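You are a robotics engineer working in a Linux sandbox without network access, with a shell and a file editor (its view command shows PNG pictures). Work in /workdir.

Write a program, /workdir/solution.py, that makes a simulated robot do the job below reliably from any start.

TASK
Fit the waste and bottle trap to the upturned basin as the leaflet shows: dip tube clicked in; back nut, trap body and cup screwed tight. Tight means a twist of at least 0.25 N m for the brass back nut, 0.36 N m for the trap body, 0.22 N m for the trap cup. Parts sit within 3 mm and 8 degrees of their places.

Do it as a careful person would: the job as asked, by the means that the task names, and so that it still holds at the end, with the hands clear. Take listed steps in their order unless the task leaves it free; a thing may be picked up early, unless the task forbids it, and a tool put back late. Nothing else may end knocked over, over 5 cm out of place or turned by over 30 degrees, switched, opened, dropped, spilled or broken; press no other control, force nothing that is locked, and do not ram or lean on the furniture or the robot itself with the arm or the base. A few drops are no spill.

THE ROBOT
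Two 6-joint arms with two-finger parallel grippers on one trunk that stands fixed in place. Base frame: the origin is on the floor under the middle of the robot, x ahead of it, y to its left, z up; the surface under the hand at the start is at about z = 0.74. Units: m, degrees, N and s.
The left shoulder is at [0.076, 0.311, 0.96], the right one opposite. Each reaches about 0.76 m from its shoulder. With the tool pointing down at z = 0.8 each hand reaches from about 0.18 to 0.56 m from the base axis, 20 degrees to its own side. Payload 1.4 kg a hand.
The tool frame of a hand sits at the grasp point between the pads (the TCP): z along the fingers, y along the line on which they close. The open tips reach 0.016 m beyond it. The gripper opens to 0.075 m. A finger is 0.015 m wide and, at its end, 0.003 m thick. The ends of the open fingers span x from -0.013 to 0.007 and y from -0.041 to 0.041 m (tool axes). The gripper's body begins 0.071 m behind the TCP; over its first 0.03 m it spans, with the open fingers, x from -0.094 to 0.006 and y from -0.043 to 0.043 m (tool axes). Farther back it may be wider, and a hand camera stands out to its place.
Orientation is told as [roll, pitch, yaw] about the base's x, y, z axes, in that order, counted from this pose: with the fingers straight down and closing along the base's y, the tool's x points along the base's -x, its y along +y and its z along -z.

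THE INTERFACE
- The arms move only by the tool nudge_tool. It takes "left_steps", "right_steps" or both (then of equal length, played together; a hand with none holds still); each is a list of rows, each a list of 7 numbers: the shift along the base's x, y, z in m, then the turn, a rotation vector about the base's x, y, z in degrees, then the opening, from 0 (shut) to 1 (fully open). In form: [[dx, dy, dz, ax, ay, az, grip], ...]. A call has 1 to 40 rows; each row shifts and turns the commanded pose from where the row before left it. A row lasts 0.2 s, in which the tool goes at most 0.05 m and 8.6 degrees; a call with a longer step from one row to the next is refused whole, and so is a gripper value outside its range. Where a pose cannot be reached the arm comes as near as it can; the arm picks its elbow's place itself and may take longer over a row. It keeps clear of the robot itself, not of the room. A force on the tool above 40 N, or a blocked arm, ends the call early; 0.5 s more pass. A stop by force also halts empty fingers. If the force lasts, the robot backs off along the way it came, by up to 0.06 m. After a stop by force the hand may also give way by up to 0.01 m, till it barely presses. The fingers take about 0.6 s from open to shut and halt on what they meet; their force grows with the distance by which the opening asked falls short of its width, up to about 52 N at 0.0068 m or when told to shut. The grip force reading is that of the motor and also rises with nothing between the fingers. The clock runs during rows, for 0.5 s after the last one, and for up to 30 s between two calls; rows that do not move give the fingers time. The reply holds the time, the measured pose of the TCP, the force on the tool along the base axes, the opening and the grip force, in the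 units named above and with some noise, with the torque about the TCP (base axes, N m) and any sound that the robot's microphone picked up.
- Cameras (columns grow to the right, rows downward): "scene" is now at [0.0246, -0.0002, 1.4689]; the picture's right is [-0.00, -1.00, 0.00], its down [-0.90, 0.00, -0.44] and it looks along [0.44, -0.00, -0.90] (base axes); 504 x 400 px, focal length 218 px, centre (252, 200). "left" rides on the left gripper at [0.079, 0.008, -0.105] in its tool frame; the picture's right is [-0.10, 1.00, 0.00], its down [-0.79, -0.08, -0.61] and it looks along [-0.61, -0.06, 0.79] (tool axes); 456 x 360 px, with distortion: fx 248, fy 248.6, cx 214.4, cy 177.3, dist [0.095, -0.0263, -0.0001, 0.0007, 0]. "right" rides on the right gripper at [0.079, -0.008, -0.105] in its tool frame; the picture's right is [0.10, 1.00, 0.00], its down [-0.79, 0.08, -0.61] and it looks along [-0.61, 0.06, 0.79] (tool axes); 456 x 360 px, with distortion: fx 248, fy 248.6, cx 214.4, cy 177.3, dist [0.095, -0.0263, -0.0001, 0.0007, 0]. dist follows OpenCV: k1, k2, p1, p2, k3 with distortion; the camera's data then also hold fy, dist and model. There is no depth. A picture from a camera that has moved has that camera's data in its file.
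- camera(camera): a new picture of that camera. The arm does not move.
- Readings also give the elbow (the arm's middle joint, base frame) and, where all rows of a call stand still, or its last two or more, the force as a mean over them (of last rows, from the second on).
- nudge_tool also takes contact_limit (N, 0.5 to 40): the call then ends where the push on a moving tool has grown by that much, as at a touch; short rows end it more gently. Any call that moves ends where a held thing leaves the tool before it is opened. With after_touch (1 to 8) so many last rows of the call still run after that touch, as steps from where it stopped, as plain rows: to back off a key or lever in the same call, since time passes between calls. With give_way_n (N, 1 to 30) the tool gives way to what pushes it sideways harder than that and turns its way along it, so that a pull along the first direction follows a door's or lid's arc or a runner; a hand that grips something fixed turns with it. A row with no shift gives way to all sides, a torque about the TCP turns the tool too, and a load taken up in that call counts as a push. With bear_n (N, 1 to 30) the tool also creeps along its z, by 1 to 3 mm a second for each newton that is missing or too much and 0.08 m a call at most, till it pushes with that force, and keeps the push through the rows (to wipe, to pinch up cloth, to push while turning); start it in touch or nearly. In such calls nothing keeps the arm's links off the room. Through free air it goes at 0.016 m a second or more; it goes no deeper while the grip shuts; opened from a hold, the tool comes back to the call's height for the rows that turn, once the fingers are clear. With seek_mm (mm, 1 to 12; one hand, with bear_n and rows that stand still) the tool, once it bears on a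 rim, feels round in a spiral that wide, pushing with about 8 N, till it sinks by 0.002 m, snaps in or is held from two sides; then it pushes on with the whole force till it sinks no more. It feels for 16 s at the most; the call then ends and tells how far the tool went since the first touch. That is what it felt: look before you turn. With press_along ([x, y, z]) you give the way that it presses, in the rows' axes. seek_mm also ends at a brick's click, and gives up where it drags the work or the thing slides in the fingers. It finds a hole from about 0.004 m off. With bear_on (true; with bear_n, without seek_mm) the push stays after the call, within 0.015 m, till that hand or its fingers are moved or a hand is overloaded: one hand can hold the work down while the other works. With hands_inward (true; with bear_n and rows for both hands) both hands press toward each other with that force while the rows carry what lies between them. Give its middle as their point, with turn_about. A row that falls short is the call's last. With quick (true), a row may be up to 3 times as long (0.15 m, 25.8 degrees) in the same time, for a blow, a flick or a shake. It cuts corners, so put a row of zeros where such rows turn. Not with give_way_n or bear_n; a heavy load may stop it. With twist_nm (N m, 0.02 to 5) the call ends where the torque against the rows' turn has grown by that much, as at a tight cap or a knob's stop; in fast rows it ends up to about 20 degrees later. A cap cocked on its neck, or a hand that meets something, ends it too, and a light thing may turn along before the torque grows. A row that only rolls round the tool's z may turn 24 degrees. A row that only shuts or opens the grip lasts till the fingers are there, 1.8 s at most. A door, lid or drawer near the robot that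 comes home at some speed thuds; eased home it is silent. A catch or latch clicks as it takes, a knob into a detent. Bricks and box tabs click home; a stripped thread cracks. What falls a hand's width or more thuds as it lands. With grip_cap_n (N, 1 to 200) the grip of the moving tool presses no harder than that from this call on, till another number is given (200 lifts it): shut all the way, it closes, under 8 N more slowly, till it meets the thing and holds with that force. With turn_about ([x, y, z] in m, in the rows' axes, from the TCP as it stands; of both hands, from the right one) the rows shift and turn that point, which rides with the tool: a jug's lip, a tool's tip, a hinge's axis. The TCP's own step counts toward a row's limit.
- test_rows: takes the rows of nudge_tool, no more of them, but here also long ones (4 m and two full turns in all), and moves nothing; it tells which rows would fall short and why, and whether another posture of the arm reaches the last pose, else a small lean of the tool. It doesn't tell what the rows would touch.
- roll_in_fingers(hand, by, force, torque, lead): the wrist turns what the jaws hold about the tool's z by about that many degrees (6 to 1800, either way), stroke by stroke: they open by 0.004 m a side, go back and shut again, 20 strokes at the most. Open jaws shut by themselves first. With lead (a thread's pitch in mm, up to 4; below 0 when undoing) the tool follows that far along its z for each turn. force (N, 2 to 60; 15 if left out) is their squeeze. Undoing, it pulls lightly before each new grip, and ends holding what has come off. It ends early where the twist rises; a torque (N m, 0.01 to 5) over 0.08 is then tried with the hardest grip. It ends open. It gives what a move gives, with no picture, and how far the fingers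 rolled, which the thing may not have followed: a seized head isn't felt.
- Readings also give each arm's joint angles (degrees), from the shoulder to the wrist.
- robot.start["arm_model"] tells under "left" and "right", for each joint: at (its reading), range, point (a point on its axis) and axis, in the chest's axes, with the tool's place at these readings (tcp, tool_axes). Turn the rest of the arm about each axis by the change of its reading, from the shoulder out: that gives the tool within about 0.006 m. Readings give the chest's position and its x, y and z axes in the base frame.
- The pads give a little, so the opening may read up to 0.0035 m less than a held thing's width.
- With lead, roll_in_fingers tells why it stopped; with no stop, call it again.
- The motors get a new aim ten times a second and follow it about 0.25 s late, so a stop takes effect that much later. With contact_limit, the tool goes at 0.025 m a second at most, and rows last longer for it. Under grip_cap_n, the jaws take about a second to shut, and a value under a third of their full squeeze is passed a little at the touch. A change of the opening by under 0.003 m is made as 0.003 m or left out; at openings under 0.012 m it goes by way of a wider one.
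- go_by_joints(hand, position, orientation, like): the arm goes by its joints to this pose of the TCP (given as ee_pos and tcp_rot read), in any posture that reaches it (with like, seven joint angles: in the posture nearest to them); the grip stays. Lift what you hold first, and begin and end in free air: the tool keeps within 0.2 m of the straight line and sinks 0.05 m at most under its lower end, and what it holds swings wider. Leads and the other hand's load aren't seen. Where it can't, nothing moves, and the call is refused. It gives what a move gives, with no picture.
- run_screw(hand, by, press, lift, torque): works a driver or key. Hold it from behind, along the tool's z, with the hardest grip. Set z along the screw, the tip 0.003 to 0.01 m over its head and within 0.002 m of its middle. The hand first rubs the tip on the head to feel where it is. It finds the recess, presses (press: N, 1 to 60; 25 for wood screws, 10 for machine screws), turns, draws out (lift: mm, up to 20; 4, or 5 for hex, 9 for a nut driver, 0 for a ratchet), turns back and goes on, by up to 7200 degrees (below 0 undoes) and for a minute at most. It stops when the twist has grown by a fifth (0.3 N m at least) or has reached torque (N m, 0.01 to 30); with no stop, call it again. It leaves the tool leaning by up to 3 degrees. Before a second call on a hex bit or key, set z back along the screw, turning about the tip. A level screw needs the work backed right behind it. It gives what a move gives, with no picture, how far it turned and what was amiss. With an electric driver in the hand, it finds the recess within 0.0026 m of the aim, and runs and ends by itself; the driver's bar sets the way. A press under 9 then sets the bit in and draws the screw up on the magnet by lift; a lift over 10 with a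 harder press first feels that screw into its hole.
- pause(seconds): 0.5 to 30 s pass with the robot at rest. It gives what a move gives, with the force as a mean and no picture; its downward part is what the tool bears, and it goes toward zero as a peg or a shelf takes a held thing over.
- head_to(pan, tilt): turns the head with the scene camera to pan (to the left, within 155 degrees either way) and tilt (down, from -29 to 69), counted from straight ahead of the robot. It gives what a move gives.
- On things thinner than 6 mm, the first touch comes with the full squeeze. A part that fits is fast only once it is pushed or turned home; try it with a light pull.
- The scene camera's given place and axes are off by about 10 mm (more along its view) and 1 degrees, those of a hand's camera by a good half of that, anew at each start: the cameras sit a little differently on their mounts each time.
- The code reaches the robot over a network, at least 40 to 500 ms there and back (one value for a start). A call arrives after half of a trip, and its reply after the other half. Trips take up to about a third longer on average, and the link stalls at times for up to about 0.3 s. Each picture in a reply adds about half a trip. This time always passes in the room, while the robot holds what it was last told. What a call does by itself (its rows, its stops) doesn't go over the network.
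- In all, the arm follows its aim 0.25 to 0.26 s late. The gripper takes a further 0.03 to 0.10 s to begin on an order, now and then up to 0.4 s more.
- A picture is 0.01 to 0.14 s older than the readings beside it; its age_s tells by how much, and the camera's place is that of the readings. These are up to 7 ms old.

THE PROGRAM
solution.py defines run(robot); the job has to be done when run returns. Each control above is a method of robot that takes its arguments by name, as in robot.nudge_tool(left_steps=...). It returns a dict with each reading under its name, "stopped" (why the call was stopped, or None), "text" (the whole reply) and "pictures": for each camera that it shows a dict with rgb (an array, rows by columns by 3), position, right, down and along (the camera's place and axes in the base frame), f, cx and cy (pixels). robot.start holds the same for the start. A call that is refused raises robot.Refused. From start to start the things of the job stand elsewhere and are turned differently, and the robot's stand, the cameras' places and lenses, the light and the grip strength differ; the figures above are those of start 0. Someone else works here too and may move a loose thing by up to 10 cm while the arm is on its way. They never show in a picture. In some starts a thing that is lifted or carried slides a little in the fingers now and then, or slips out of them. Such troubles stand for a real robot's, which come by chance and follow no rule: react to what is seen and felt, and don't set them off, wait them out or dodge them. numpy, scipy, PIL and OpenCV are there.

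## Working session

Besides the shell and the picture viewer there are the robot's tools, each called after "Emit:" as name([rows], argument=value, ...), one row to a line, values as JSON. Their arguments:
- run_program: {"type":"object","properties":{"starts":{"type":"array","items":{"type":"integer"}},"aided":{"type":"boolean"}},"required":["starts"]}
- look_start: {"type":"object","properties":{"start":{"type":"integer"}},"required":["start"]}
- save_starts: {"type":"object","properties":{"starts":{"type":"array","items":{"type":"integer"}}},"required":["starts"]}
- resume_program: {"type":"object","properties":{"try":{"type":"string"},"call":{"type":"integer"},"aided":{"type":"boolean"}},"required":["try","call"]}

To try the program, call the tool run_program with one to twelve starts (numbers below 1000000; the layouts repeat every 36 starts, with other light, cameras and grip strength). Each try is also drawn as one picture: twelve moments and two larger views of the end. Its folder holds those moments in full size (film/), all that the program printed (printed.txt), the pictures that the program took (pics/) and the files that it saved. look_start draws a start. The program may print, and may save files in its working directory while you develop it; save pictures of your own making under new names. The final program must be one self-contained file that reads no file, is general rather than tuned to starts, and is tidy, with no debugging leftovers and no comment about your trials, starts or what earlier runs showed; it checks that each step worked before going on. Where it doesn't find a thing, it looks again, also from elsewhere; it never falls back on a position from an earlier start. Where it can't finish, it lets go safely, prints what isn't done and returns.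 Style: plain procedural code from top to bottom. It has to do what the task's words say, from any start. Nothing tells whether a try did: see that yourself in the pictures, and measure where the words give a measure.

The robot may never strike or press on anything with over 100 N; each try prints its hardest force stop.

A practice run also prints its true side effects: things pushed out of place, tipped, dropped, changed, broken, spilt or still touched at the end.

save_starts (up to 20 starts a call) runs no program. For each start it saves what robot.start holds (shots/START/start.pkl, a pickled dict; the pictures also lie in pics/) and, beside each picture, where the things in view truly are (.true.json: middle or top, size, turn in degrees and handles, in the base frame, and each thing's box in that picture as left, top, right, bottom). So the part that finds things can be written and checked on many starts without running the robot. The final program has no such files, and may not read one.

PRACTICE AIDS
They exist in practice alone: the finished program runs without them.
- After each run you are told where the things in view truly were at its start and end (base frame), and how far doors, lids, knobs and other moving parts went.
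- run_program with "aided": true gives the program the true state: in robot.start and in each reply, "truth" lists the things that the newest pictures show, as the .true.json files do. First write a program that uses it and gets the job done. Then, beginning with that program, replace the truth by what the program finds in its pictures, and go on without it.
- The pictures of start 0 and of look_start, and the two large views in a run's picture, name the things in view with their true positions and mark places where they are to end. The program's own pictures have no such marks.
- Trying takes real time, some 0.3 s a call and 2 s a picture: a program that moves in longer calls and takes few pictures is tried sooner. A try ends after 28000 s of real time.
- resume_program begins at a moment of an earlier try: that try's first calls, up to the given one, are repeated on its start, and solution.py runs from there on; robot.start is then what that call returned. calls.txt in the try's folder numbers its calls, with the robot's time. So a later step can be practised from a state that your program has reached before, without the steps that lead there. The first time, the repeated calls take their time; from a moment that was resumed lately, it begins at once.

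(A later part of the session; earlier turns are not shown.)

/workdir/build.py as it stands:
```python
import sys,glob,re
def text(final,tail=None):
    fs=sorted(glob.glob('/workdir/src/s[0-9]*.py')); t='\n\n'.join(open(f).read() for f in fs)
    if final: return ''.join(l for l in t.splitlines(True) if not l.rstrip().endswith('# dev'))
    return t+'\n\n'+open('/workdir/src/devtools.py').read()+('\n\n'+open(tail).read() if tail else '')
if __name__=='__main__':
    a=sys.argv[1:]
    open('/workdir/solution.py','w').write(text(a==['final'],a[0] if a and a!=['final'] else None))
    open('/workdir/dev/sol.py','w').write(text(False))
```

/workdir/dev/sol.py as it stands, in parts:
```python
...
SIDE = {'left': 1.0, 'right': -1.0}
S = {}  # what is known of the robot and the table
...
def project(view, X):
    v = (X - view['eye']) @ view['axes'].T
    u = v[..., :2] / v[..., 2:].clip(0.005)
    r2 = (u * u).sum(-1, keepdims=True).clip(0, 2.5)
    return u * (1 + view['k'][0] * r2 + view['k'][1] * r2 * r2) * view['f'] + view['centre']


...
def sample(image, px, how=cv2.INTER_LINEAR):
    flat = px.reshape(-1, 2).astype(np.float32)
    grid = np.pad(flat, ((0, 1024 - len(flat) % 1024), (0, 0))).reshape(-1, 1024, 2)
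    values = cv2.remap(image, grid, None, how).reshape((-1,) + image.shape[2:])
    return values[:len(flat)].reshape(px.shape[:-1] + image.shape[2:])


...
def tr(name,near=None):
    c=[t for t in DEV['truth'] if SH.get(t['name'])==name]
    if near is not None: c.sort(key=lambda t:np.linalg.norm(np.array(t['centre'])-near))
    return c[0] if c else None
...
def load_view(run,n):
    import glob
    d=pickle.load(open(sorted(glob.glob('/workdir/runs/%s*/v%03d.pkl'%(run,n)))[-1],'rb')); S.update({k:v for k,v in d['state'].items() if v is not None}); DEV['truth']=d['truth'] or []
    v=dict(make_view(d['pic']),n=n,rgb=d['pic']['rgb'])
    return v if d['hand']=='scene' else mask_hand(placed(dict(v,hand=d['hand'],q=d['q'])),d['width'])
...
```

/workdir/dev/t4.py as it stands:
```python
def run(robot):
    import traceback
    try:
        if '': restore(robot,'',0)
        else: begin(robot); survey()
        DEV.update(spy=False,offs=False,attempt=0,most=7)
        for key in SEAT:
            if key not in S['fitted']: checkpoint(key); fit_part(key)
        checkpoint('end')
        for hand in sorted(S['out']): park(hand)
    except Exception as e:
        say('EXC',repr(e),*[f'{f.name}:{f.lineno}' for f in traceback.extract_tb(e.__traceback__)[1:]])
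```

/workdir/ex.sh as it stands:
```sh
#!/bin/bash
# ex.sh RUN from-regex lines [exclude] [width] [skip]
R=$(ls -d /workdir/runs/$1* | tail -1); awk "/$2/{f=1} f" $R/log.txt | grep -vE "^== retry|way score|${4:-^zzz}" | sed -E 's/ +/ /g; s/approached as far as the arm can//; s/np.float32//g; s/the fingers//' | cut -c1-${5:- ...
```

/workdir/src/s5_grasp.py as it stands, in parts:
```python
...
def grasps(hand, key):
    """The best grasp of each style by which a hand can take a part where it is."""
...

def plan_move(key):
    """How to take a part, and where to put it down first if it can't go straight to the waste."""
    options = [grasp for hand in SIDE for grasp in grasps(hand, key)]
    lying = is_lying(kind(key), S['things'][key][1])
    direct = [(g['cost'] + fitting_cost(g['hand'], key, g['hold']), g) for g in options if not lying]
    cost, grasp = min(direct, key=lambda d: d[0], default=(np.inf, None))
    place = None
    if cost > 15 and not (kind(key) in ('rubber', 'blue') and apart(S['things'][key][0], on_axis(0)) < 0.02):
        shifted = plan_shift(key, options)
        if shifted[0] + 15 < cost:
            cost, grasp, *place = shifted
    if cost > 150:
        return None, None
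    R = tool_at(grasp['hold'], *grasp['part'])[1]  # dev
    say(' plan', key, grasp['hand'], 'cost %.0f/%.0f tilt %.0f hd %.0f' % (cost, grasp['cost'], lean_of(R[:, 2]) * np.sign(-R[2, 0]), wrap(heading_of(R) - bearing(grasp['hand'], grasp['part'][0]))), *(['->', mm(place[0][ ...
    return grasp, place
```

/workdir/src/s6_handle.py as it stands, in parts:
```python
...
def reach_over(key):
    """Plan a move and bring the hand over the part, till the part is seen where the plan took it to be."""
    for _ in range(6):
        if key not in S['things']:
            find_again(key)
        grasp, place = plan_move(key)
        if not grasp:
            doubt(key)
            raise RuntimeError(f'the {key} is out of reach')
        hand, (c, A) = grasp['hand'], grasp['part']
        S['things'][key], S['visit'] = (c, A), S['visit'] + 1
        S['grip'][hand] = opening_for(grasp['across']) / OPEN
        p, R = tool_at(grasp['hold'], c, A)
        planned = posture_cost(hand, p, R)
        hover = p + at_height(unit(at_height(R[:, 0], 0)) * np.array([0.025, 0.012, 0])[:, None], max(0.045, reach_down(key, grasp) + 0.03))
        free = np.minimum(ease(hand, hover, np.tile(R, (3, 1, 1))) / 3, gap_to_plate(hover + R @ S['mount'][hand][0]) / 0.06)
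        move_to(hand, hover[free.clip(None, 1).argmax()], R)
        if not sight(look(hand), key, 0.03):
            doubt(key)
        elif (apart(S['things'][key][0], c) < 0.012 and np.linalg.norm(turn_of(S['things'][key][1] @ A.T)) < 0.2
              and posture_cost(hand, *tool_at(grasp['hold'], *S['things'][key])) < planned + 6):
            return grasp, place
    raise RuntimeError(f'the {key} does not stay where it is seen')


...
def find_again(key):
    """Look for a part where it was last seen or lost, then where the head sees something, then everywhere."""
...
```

```bash
cd /workdir; python3 - <<'E'
import sys; sys.path.insert(0,'dev'); from ed import *
sub('s5_grasp.py','''def plan_move(key):
    """How to take a part, and where to put it down first if it can't go straight to the waste."""
    options = [grasp for hand in SIDE for grasp in grasps(hand, key)]
''','''def plan_move(key, shunned):
    """How to take a part, and where to put it down first if it can't go straight to the waste. shunned: extra cost by hand."""
    options = [dict(grasp, cost=grasp['cost'] + shunned[hand]) for hand in SIDE for grasp in grasps(hand, key)]
''')
sub('s6_handle.py','''    for _ in range(6):
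        if key not in S['things']:
            find_again(key)
        grasp, place = plan_move(key)
''','''    shunned = dict.fromkeys(SIDE, 0)
    for _ in range(6):
        if key not in S['things']:
            find_again(key)
        grasp, place = plan_move(key, shunned)
''')
sub('s6_handle.py','''        S['things'][key], S['visit'] = (c, A), S['visit'] + 1
''','''        shunned = {other: 10 * (other != hand) for other in SIDE}  # each hand sees the part a little elsewhere
        S['things'][key], S['visit'] = (c, A), S['visit'] + 1
''')
E
sed -i 's/plan_move(key)/plan_move(key,dict(left=0,right=0))/' dev/d6.py; grep -n 'seen.*cup' runs/082_start27/log.txt | head -2 | cut -c1-110; ./ex.sh 082_start27 '== cup' 16 'waste|viewpoint|stack' 110; echo; ./ex.sh 082_start22 '== red' 30 'waste|viewpoint|stack|nothing' 110
```

```text
13:  seen 10 cup 0.78 1.00 raw z 731.2 lean 4.0 [717.2 -220.5 738.9] {off 3 1 -1 y-173/0}
225:  NOT seen 143 cup 0.08 0.43 None {off -71 42 -1 y-172/9}
== cup call 701 t1832 10:42 cpu 79
 plan cup right cost 13/1 tilt 50 hd 3
 NOT seen 143 cup 0.08 0.43 None {off -71 42 -1 y-172/9}
 find again cup [717.2 -220.5 738.9]
 seen 144 cup 0.38 0.87 raw z 776.9 lean 87.0 [745.8 -277.7 776.9] {off -29 9 6 y-172/83}
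 plan cup right cost 88/38 tilt 48 hd -98 -> [524.0 -200.0] lying
 NOT seen 145 cup 0.29 0.94 None {off -29 9 6 y-172/83}
 find again cup [756.1 -278.2 770.0] [717.2 -220.5 738.9]
 seen 146 cup 0.73 0.94 raw z 736.3 lean 1.4 [790.2 -257.2 739.3] {off 2 6 -1 y-172/1}
 TROUBLE the cup is out of reach
 seated blue 147 True 0.67 [0.0 -1.1 0.7] lean 1.2 {0 0 920 t0 y160} 
 find again cup [790.2 -257.2 739.3] [756.1 -278.2 770.0] [717.2 -220.5 738.9]
 seen 148 cup 0.73 0.84 raw z 736.9 lean 0.9 [792.9 -257.3 739.1] {off 5 6 -1 y-172/0}
 TROUBLE the cup is out of reach
 seated blue 149 True 0.61 [-0.0 -1.9 0.9] lean 1.3 {0 0 920 t0 y160} 
 find again cup [792.9 -257.3 739.1] [790.2 -257.2 739.3] [756.1 -278.2 770.0] [717.2 -220.5 738.9]

== red call 304 t735 10:33 cpu 29
 plan red left cost 4/4 tilt 15 hd 69
 seen 70 red 0.60 1.00 raw z 751.0 lean 1.6 [389.1 423.7 752.9] {off -9 14 -1 y-85/89}
 seen 71 red 0.64 1.00 raw z 751.7 lean 1.2 [388.7 422.6 752.5] {off -9 13 -1 y-85/89}
 held 72 0.58 [0.3 0.0 0.1] tip 6.2 w 26.6 
 held 73 0.00 [0.0 0.0 0.0] tip 0.0 w 24.8 unseen
 TROUBLE the red slipped out of 
 seated red 74 False 0.28 [4.4 2.2 -6.4] lean 0.4 {230 -8 741 t0 y-85} None
 seated red 75 False 0.19 [0.0 2.0 -1.2] lean 2.0 {230 -8 741 t0 y-85} None
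 seated red 76 False 0.27 [3.3 -1.9 -5.4] lean 0.5 {230 -8 741 t0 y-85} None
 find again red [352.5 135.2 891.2] [388.7 422.6 800.1] [388.7 422.6 752.5]
 seen 80 red 0.58 1.00 raw z 877.0 lean 32.6 [327.6 175.1 877.0] {off -258 36 137 y-85/110}
 plan red left cost 0/0 tilt 42 hd -1
 NOT seen 81 red 0.17 1.00 None {off -258 36 137 y-85/-17}
 find again red [327.6 175.1 877.0] [352.5 135.2 891.2] [388.7 422.6 800.1] [388.7 422.6 752.5]
 seen 85 red 0.48 1.00 raw z 876.7 lean 32.6 [324.0 175.1 876.7] {off -261 36 137 y-85/110}
 plan red left cost 0/0 tilt 42 hd -1
 NOT seen 86 red 0.15 1.00 None {off -261 36 137 y-85/-17}
 find again red [324.0 175.1 876.7] [327.6 175.1 877.0] [352.5 135.2 891.2] [388.7 422.6 800.1]
board [405.6 321.2 740.0] 8 0.50
 seen 97 red 0.86 1.00 raw z 736.8 lean 0.9 [578.2 150.9 739.4] {off -7 11 -0 y-85/1}
 plan red left cost 23/21 tilt 30 hd 37
 seen 98 red 0.67 1.00 raw z 736.9 lean 1.5 [576.8 149.3 738.5] {off -8 9 -1 y-85/21}
 seen 99 red 0.71 1.00 raw z 740.2 lean 1.5 [577.8 152.8 740.0] {off -7 13 1 y-85/21}
 held 100 0.00 [0.0 0.0 0.0] tip 0.0 w 24.1 unseen
 TROUBLE the red slipped out of 
 find again red [577.4 151.3 787.5] [577.8 152.8 740.0] [577.8 152.8 740.0]
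 seen 101 red 0.73 1.00 raw z 736.0 lean 0.6 [563.3 178.6 739.1] {off -8 12 -0 y-97/1}
 plan red left cost 19/19 tilt 20 hd -65
 seen 102 red 0.69 1.00 raw z 737.1 lean 2.8 [564.6 178.3 738.6] {off -6 11 -1 y-97/-78}
```

```bash
cd /workdir; for r in runs/078* runs/08[12]*; do awk '/== red/{f=1} /== body/{f=0} f&&/seen.*red/{s=1} f&&s&&/ held [0-9]/{printf "%s%s ", ($NF=="unseen")?$(NF-1):$NF,($NF=="unseen")?"L":""; s=0}' $r/log.txt; done; echo; head -60 runs/082_start23/log.txt | sed -E 's/ +/ /g' | cut -c1-100 | grep -v '^ nothing' | head -40
```

```text
23.4 23.2 23.4 23.5 23.6 23.1 23.7 23.5 23.2 23.2 23.4 23.4 26.6 24.1L 22.4 24.0 23.1 23.0 23.8 23.6 23.1 23.0 23.3 
mount left [-5.5 0.1 12.7] 0.84
mount right [-0.4 1. 2.2] 0.74
basin [560.0 0.0 740.0] 1.81
board [530.0 362.4 740.0] 94 0.06
 waste 2 left 0.77 0.77 [14.4 -3.8 0.0] z 872.0 raw 872.1 b -0.00
 waste 3 left 0.67 0.67 [1.3 -22.0 -1.4] z 870.6 raw 860.3 b 0.00
 waste 4 left 0.07 0.35 [0.0 0.0 0.0] z 870.6 raw 847.3 b 0.00
 waste 5 left 0.90 0.90 [22.6 1.3 2.2] z 872.8 raw 864.9 b -0.10
 waste 6 right 0.40 0.46 [0.0 0.0 0.0] z 872.8 raw 889.1 b 0.00
 waste 7 right 0.28 0.56 [0.0 0.0 0.0] z 872.8 raw 857.0 b 0.00
 waste 8 right 0.29 0.48 [0.0 0.0 0.0] z 872.8 raw 880.2 b 0.00
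 waste 9 right 0.20 0.44 [0.0 0.0 0.0] z 872.8 raw 875.7 b 0.00
 seen 13 tube 0.36 0.65 raw z 798.5 lean 86.5 [802.2 -196.8 798.5] {off 378 46 0 y-155/102}
 find again collar
 seen 53 collar 0.81 0.59 raw z 868.4 lean 51.4 [559.1 3.5 868.4] {off -149 112 116 y-154/30}
 find again nut
```

```bash
cd /workdir; python3 dev/show.py 082_start23 3 0.7 250 1 2r 3r 4r 5r 6r; awk '/^def find_bore\(/{f=1;print;next} f&&/^def /{exit} f' src/s2_vision.py
```

```text
def find_bore(view, c, span, deep):
    """The waste's bore, a dark disc, near where it is expected. deep: by how much its distance may be off."""
    a = np.arange(48) * np.pi / 24
    spokes, away = np.c_[np.cos(a), np.sin(a), 0 * a], np.linalg.norm(c - view['eye'])
    rim, n = flatten(view, c + BORE * spokes, np.cross(UP, spokes), spokes)
    middle, light = rim.mean(0), np.log(cv2.GaussianBlur(view['grey'], (0, 0), 0.7) + 8)
    m = int(span * view['f'][0] / away) + 1
    shifts, scales = np.stack(combine(*[range(-m, m + 1)] * 2), 1)[:, None], 1 + np.linspace(-6, 6, 5) * deep
    scores = []
    for scale in scales:
        px, within = middle + shifts + (rim - middle) * scale, middle + shifts + (rim - middle) * 0.5
        inner, core = sample(light, px - 1.5 * n), sample(light, within)
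        rough = abs(np.c_[inner, core] - np.percentile(core, 30, 1)[:, None]).clip(0, 0.5)
        step = (sample(light, px + 1.5 * n) - inner).clip(None, 0.8) * sample(view['free'], px)
        scores.append(step.mean(1) - (rough * sample(view['free'], np.hstack([px, within]))).mean(1))
    k, i = np.unravel_index(np.argmax(scores), np.shape(scores))
    c = view['eye'] + ray(view, project(view, c) + shifts[i, 0]) * away / scales[k]
    steps = np.arange(-3.5, 3.55, 0.1)
    for _ in range(2):
        rim, n = flatten(view, c + BORE * spokes, np.cross(UP, spokes), spokes)
        free = sample(view['free'], rim) > 0.99
        if free.sum() < 12:
            return dict(c=c, match=0, whole=0)
        rim, n = rim[free], n[free]
        grey = sample(view['grey'] ** 2.2, rim[:, None] + steps[:, None] * n[:, None], cv2.INTER_CUBIC)
        dark = grey[:, 5:15].mean(1, keepdims=True).clip(np.median(grey[:, 5:15]))
        bright = grey[:, 49:57].mean(1, keepdims=True)
        bright = bright.clip(None, np.percentile(bright, 35))
        off = steps[((grey > (dark + bright) / 2) & (steps > -2.45)).argmax(1)] - 0.05
        J, along = slopes(view, c + BORE * spokes[free], n, c)[:, :3], unit(c - view['eye'])
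        d = least_squares(lambda d: np.r_[J @ d / 1000 - off, 0.5 * (along @ (c + d / 1000 - view['eye']) - away) / deep],
                          np.zeros(3), loss='cauchy', f_scale=0.25)
        c = c + d.x / 1000
    good = abs(d.fun[:-1]) < 0.5
    contrast = min(1, np.max(scores) / free.mean() / 0.3)
    fit = dict(c=c, A=np.eye(3), match=contrast * good.sum() / max(free.sum(), 24), whole=good.sum() / len(spokes))
    show_fit(view, 'bore', dict(fit, dbg=(rim, good)))  # dev
    return fit
```

View /workdir/dev/z.png

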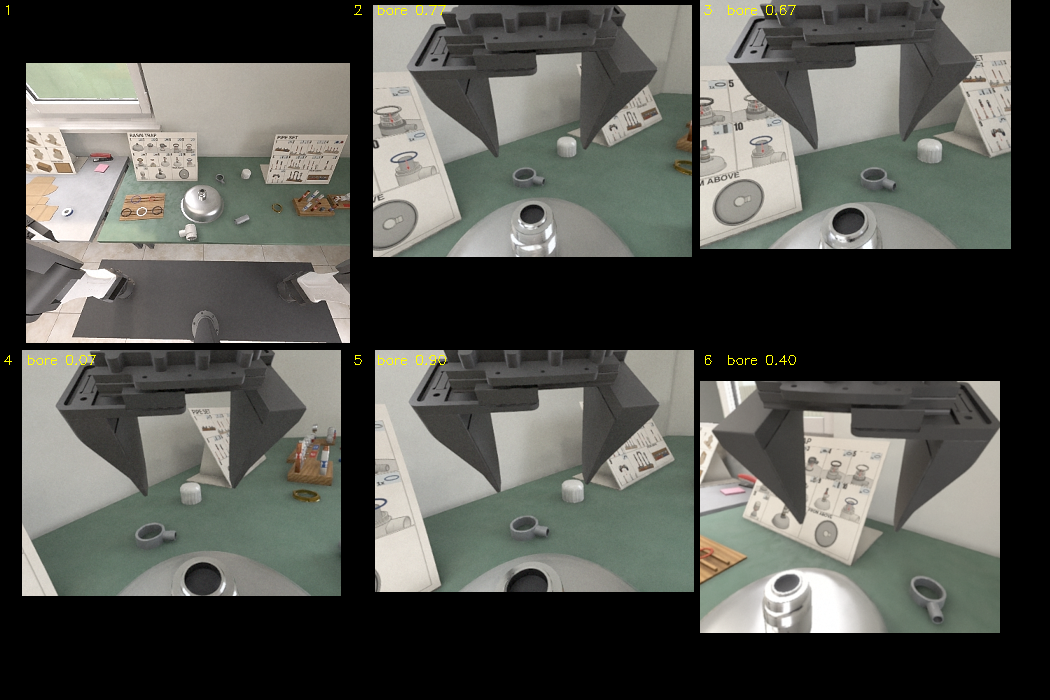

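```bash
cd /workdir; for f in make_view off_table sample; do awk "/^def $f\(/{f=1;print;next} f&&/^def /{exit} f" src/s2_vision.py; done; awk "/^def learn\(/{f=1;print;next} f&&/^def /{exit} f" src/s2_vision.py
```

```text
def make_view(picture):
    rgb = picture['rgb'].astype(np.float32)
    tint = np.log(cv2.GaussianBlur(rgb, (0, 0), 1.0) + 4)
    return dict(edge_maps(cv2.GaussianBlur(np.sqrt(rgb + 8) * 16, (0, 0), 0.8)), grey=rgb.mean(2),
                linear=cv2.GaussianBlur((rgb / 255) ** 2.2, (0, 0), 0.5),
                warm=tint[..., 0] - tint[..., 1], cool=tint[..., 2] - tint[..., 1], light=tint.mean(2),
                eye=np.array(picture['position'], float),
                axes=Rotation.from_matrix([picture['right'], picture['down'], picture['along']]).as_matrix(),
                f=np.array([picture['f'], picture.get('fy', picture['f'])]),
                centre=np.array([picture['cx'], picture['cy']]), k=np.array(picture.get('dist', [0, 0]))[:2],
                free=np.pad(np.ones(np.subtract(rgb.shape[:2], 6), np.float32), 3))


def off_table(view, area):
    """How far each pixel's tint is from the green of the table: 1 and more on things. area: where the table may be."""
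    tint = np.dstack([view['warm'], view['cool']])
    green = area & (tint.sum(2) < np.percentile(tint.sum(2)[area], 25))
    usual = np.median(tint[green], 0)
    for _ in range(3):
        weight = cv2.GaussianBlur(green.astype(np.float32), (0, 0), 14)[..., None]
        local = (cv2.GaussianBlur(tint * green[..., None], (0, 0), 14) + 0.01 * usual) / (weight + 0.01)
        off = ((tint - np.minimum(local, usual + 0.1)) / [0.1, 0.16]).max(2)
        green = area & (cv2.erode((off < 0.6).astype(np.uint8), np.ones((3, 3))) > 0)
    return off.astype(np.float32)


# ---------------------------------------------------------------- hand cameras and the arms' errors

FINGER = np.array([(-38.6, 0, -30.6), (-18.9, 0, 0), (-5.9, 0, 14.8), (-2.4, 0, 15.6), (6, 1.5, 19.3),
                   (7.4, 6.3, -14.1), (8.7, 12.6, -32.9), (10.3, 19.5, -54), (14.5, 16.7, -64.5)]) / 1000
FINGER_ROOT = np.array([(14, 20, -70), (-20, 30, -70), (-60, 0, -55)]) / 1000
PALM = np.array([(8, -90, -66), (8, 0, -66), (8, 90, -66), (8, 90, -120), (8, 0, -160), (8, -90, -120)]) / 1000


def sample(image, px, how=cv2.INTER_LINEAR):
    flat = px.reshape(-1, 2).astype(np.float32)
    grid = np.pad(flat, ((0, 1024 - len(flat) % 1024), (0, 0))).reshape(-1, 1024, 2)
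    values = cv2.remap(image, grid, None, how).reshape((-1,) + image.shape[2:])
    return values[:len(flat)].reshape(px.shape[:-1] + image.shape[2:])


def learn(view, label, point, level, trust, normal=None):
    """Keep a sighting of a point at a known height, and fit the arms' errors to all sightings.

    Sightings with the same label are of the same point; normal is a direction that is truly vertical.
    A picture tells a direction better than a distance; trust (0 to 1) is how well it tells that.
    Gives the point in the corrected frame.
    """
    away = np.linalg.norm(point - view['eye'])
    far, trust = max(1, away / 0.14), min(1, trust)
    weights = 1 / (0.0006 * far), trust ** 4 / (0.001 * far ** 2), trust ** 2 / (0.008 * far)
    upright = np.zeros(3) if normal is None else normal @ view['R']
    per_pixel = away ** 2 / (view['f'][0] * BORE) * (level == WASTE_TOP)
    S['sightings'].append((view['hand'], view['q'], (point - view['p']) @ view['R'], (point - view['eye']) @ view['R'] / away,
                           upright, label, level, per_pixel, *weights))
    hands, qs, points, rays, normals, labels, levels, per_pixel, across, along, steady = map(np.array, zip(*S['sightings']))
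    same = (labels[:, None] == labels).astype(float)

    def compare(u):
        X, R, anchors = np.zeros_like(points), np.zeros((len(points), 3, 3)), [u]
        for hand, errors in zip(SIDE, u.reshape(2, -1) * ERROR_SCALE):
            mine, home = hands == hand, np.radians([-15 * SIDE[hand], 15, 110, 55, 90, 0])
            p, R1 = true_pose(hand, np.vstack([qs[mine], home]), errors)
            X[mine], R[mine] = p[:-1] + apply(R1[:-1], (points - rays * per_pixel[:, None] * errors[12])[mine]), R1[:-1]
            anchors.append((p[-1] - forward(hand, home)[0]) / 0.004)
        X, d = X - levels[:, None] * UP, apply(R, rays)
        W = across[:, None, None] * np.eye(3) + (along - across)[:, None, None] * d[:, None] * d[:, :, None]
        M = (W @ W)[:, :2]
        shared = np.linalg.solve(np.tensordot(same, M[..., :2], 1), (same @ apply(M, X))[..., None])[..., 0]
        miss = X - np.c_[shared, 0 * levels]
        off = np.c_[apply(W, miss), apply(R, normals)[:, :2] * steady[:, None]].ravel()
        back = d[-1] * (miss[-1] @ d[-1]) / (1 + (0.0018 * along[-1]) ** 2)
        return np.concatenate(anchors + [off / (1 + (off / 2.5) ** 2) ** 0.25]), X[-1] + level * UP - back

    u = np.concatenate([S['errors'][hand] / ERROR_SCALE for hand in SIDE])
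    u = least_squares(lambda u: compare(u)[0], u, max_nfev=8).x
    S['errors'] = dict(zip(SIDE, u.reshape(2, -1) * ERROR_SCALE))
    return compare(u)[1]
```

```bash
cd /workdir; python3 build.py; cat > dev/f6.py <<'E'
import sys,pickle,glob,numpy as np,os
from sol import *
a=np.arange(12)*np.pi/6; sp=np.c_[np.cos(a),np.sin(a),0*a]; out=[]
for R in sorted(glob.glob('/workdir/runs/08[12]*_start*')):
    run=os.path.basename(R)
    for n in (2,6):
        v=load_view(run,n); b=tr('basin')
        if b is None: continue
        c=np.r_[b['centre'][:2],.81]; t=v['warm']+v['cool']
        px=project(v,c+.05*sp); ok=sample(v['free'],px)>.5
        g=np.percentile(t[v['free']>0],3)
        out.append('%.2f/%.2f'%(np.percentile(sample(t,px)[ok],25) if ok.any() else 9,g))
print(*out)
E
cd dev; python3 f6.py
```

```text
0.00/-0.34 -0.02/-0.35 -0.04/-0.37 0.00/-0.34 0.06/-0.26 0.03/-0.29 -0.01/-0.32 0.01/-0.27 -0.05/-0.41 -0.02/-0.37 -0.07/-0.40 -0.01/-0.37 0.01/-0.32 0.04/-0.27 -0.03/-0.38 -0.02/-0.35 0.01/-0.32 0.02/-0.32 -0.03/-0.35 0.03/-0.31 -0.01/-0.36 0.00/-0.25 -0.04/-0.36 -0.01/-0.35 -0.01/-0.35 0.02/-0.31 0.03/-0.30 0.03/-0.28 -0.06/-0.38 -0.01/-0.35 -0.05/-0.39 0.00/-0.33 0.04/-0.30 0.02/-0.29 0.02/-0.30 0.05/-0.28 -0.05/-0.37 0.02/-0.30 -0.04/-0.41 -0.02/-0.37
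```

```bash
cd /workdir; wc -l src/*; cat mk.sh; cat sm.sh; cat ex.sh; ls runs | tail -20
```

```text
    66 src/devtools.py
   335 src/s1_arm.py
   445 src/s2_vision.py
   159 src/s3_room.py
   386 src/s4_find.py
   215 src/s5_grasp.py
   261 src/s6_handle.py
   419 src/s7_fit.py
   121 src/s9_run.py
  2407 total
#!/bin/bash
# mk.sh RUN CALL  -> dev build resuming from that checkpoint ; mk.sh -> from the start
cd /workdir
cat > dev/t4.py <<EOT
def run(robot):
    import traceback
    try:
        if '$1': restore(robot,'$1',${2:-0})
        else: begin(robot); survey()
        DEV.update(spy=${SPY:-True},offs=${OFFS:-False},attempt=${3:-0},most=${MOST:-5})
        for key in SEAT:
            if key not in S['fitted']: checkpoint(key); fit_part(key)
        checkpoint('end')
        for hand in sorted(S['out']): park(hand)
    except Exception as e:
        say('EXC',repr(e),*[f'{f.name}:{f.lineno}' for f in traceback.extract_tb(e.__traceback__)[1:]])
EOT
python3 build.py dev/t4.py
#!/bin/bash
# sm.sh N : one summary per last N runs
for R in $(ls -d /workdir/runs/* | tail -${1:-1}); do echo "$(basename $R): $(grep -E '^==|TROUBLE|^EXC|seated.*False' $R/log.txt | grep -v '== retry' | sed -E 's/== (first |second )?([a-z]+) call ([0-9]+) t.*/\2@\3/; s/ TROUBLE (the )?(.*)/<\2>/; s/ out of the fingers//; s/ seated.*False.*/<unseated>/' | uniq -c | sed -E 's/^ +1 //; s/^ +([0-9]+) /\1x/' | tr '\n' ' ' | cut -c1-${2:-520})"; done
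#!/bin/bash
# ex.sh RUN from-regex lines [exclude] [width] [skip]
R=$(ls -d /workdir/runs/$1* | tail -1); awk "/$2/{f=1} f" $R/log.txt | grep -vE "^== retry|way score|${4:-^zzz}" | sed -E 's/ +/ /g; s/approached as far as the arm can//; s/np.float32//g; s/the fingers//' | cut -c1-${5:-100} | tail -n +${6:-1} | head -${3:-30}
081_start11
081_start14
081_start15
081_start16
081_start17
081_start19
081_start20
082_start18
082_start21
082_start22
082_start23
082_start24
082_start25
082_start26
082_start27
082_start29
082_start30
082_start31
082_start32
083_start31
```

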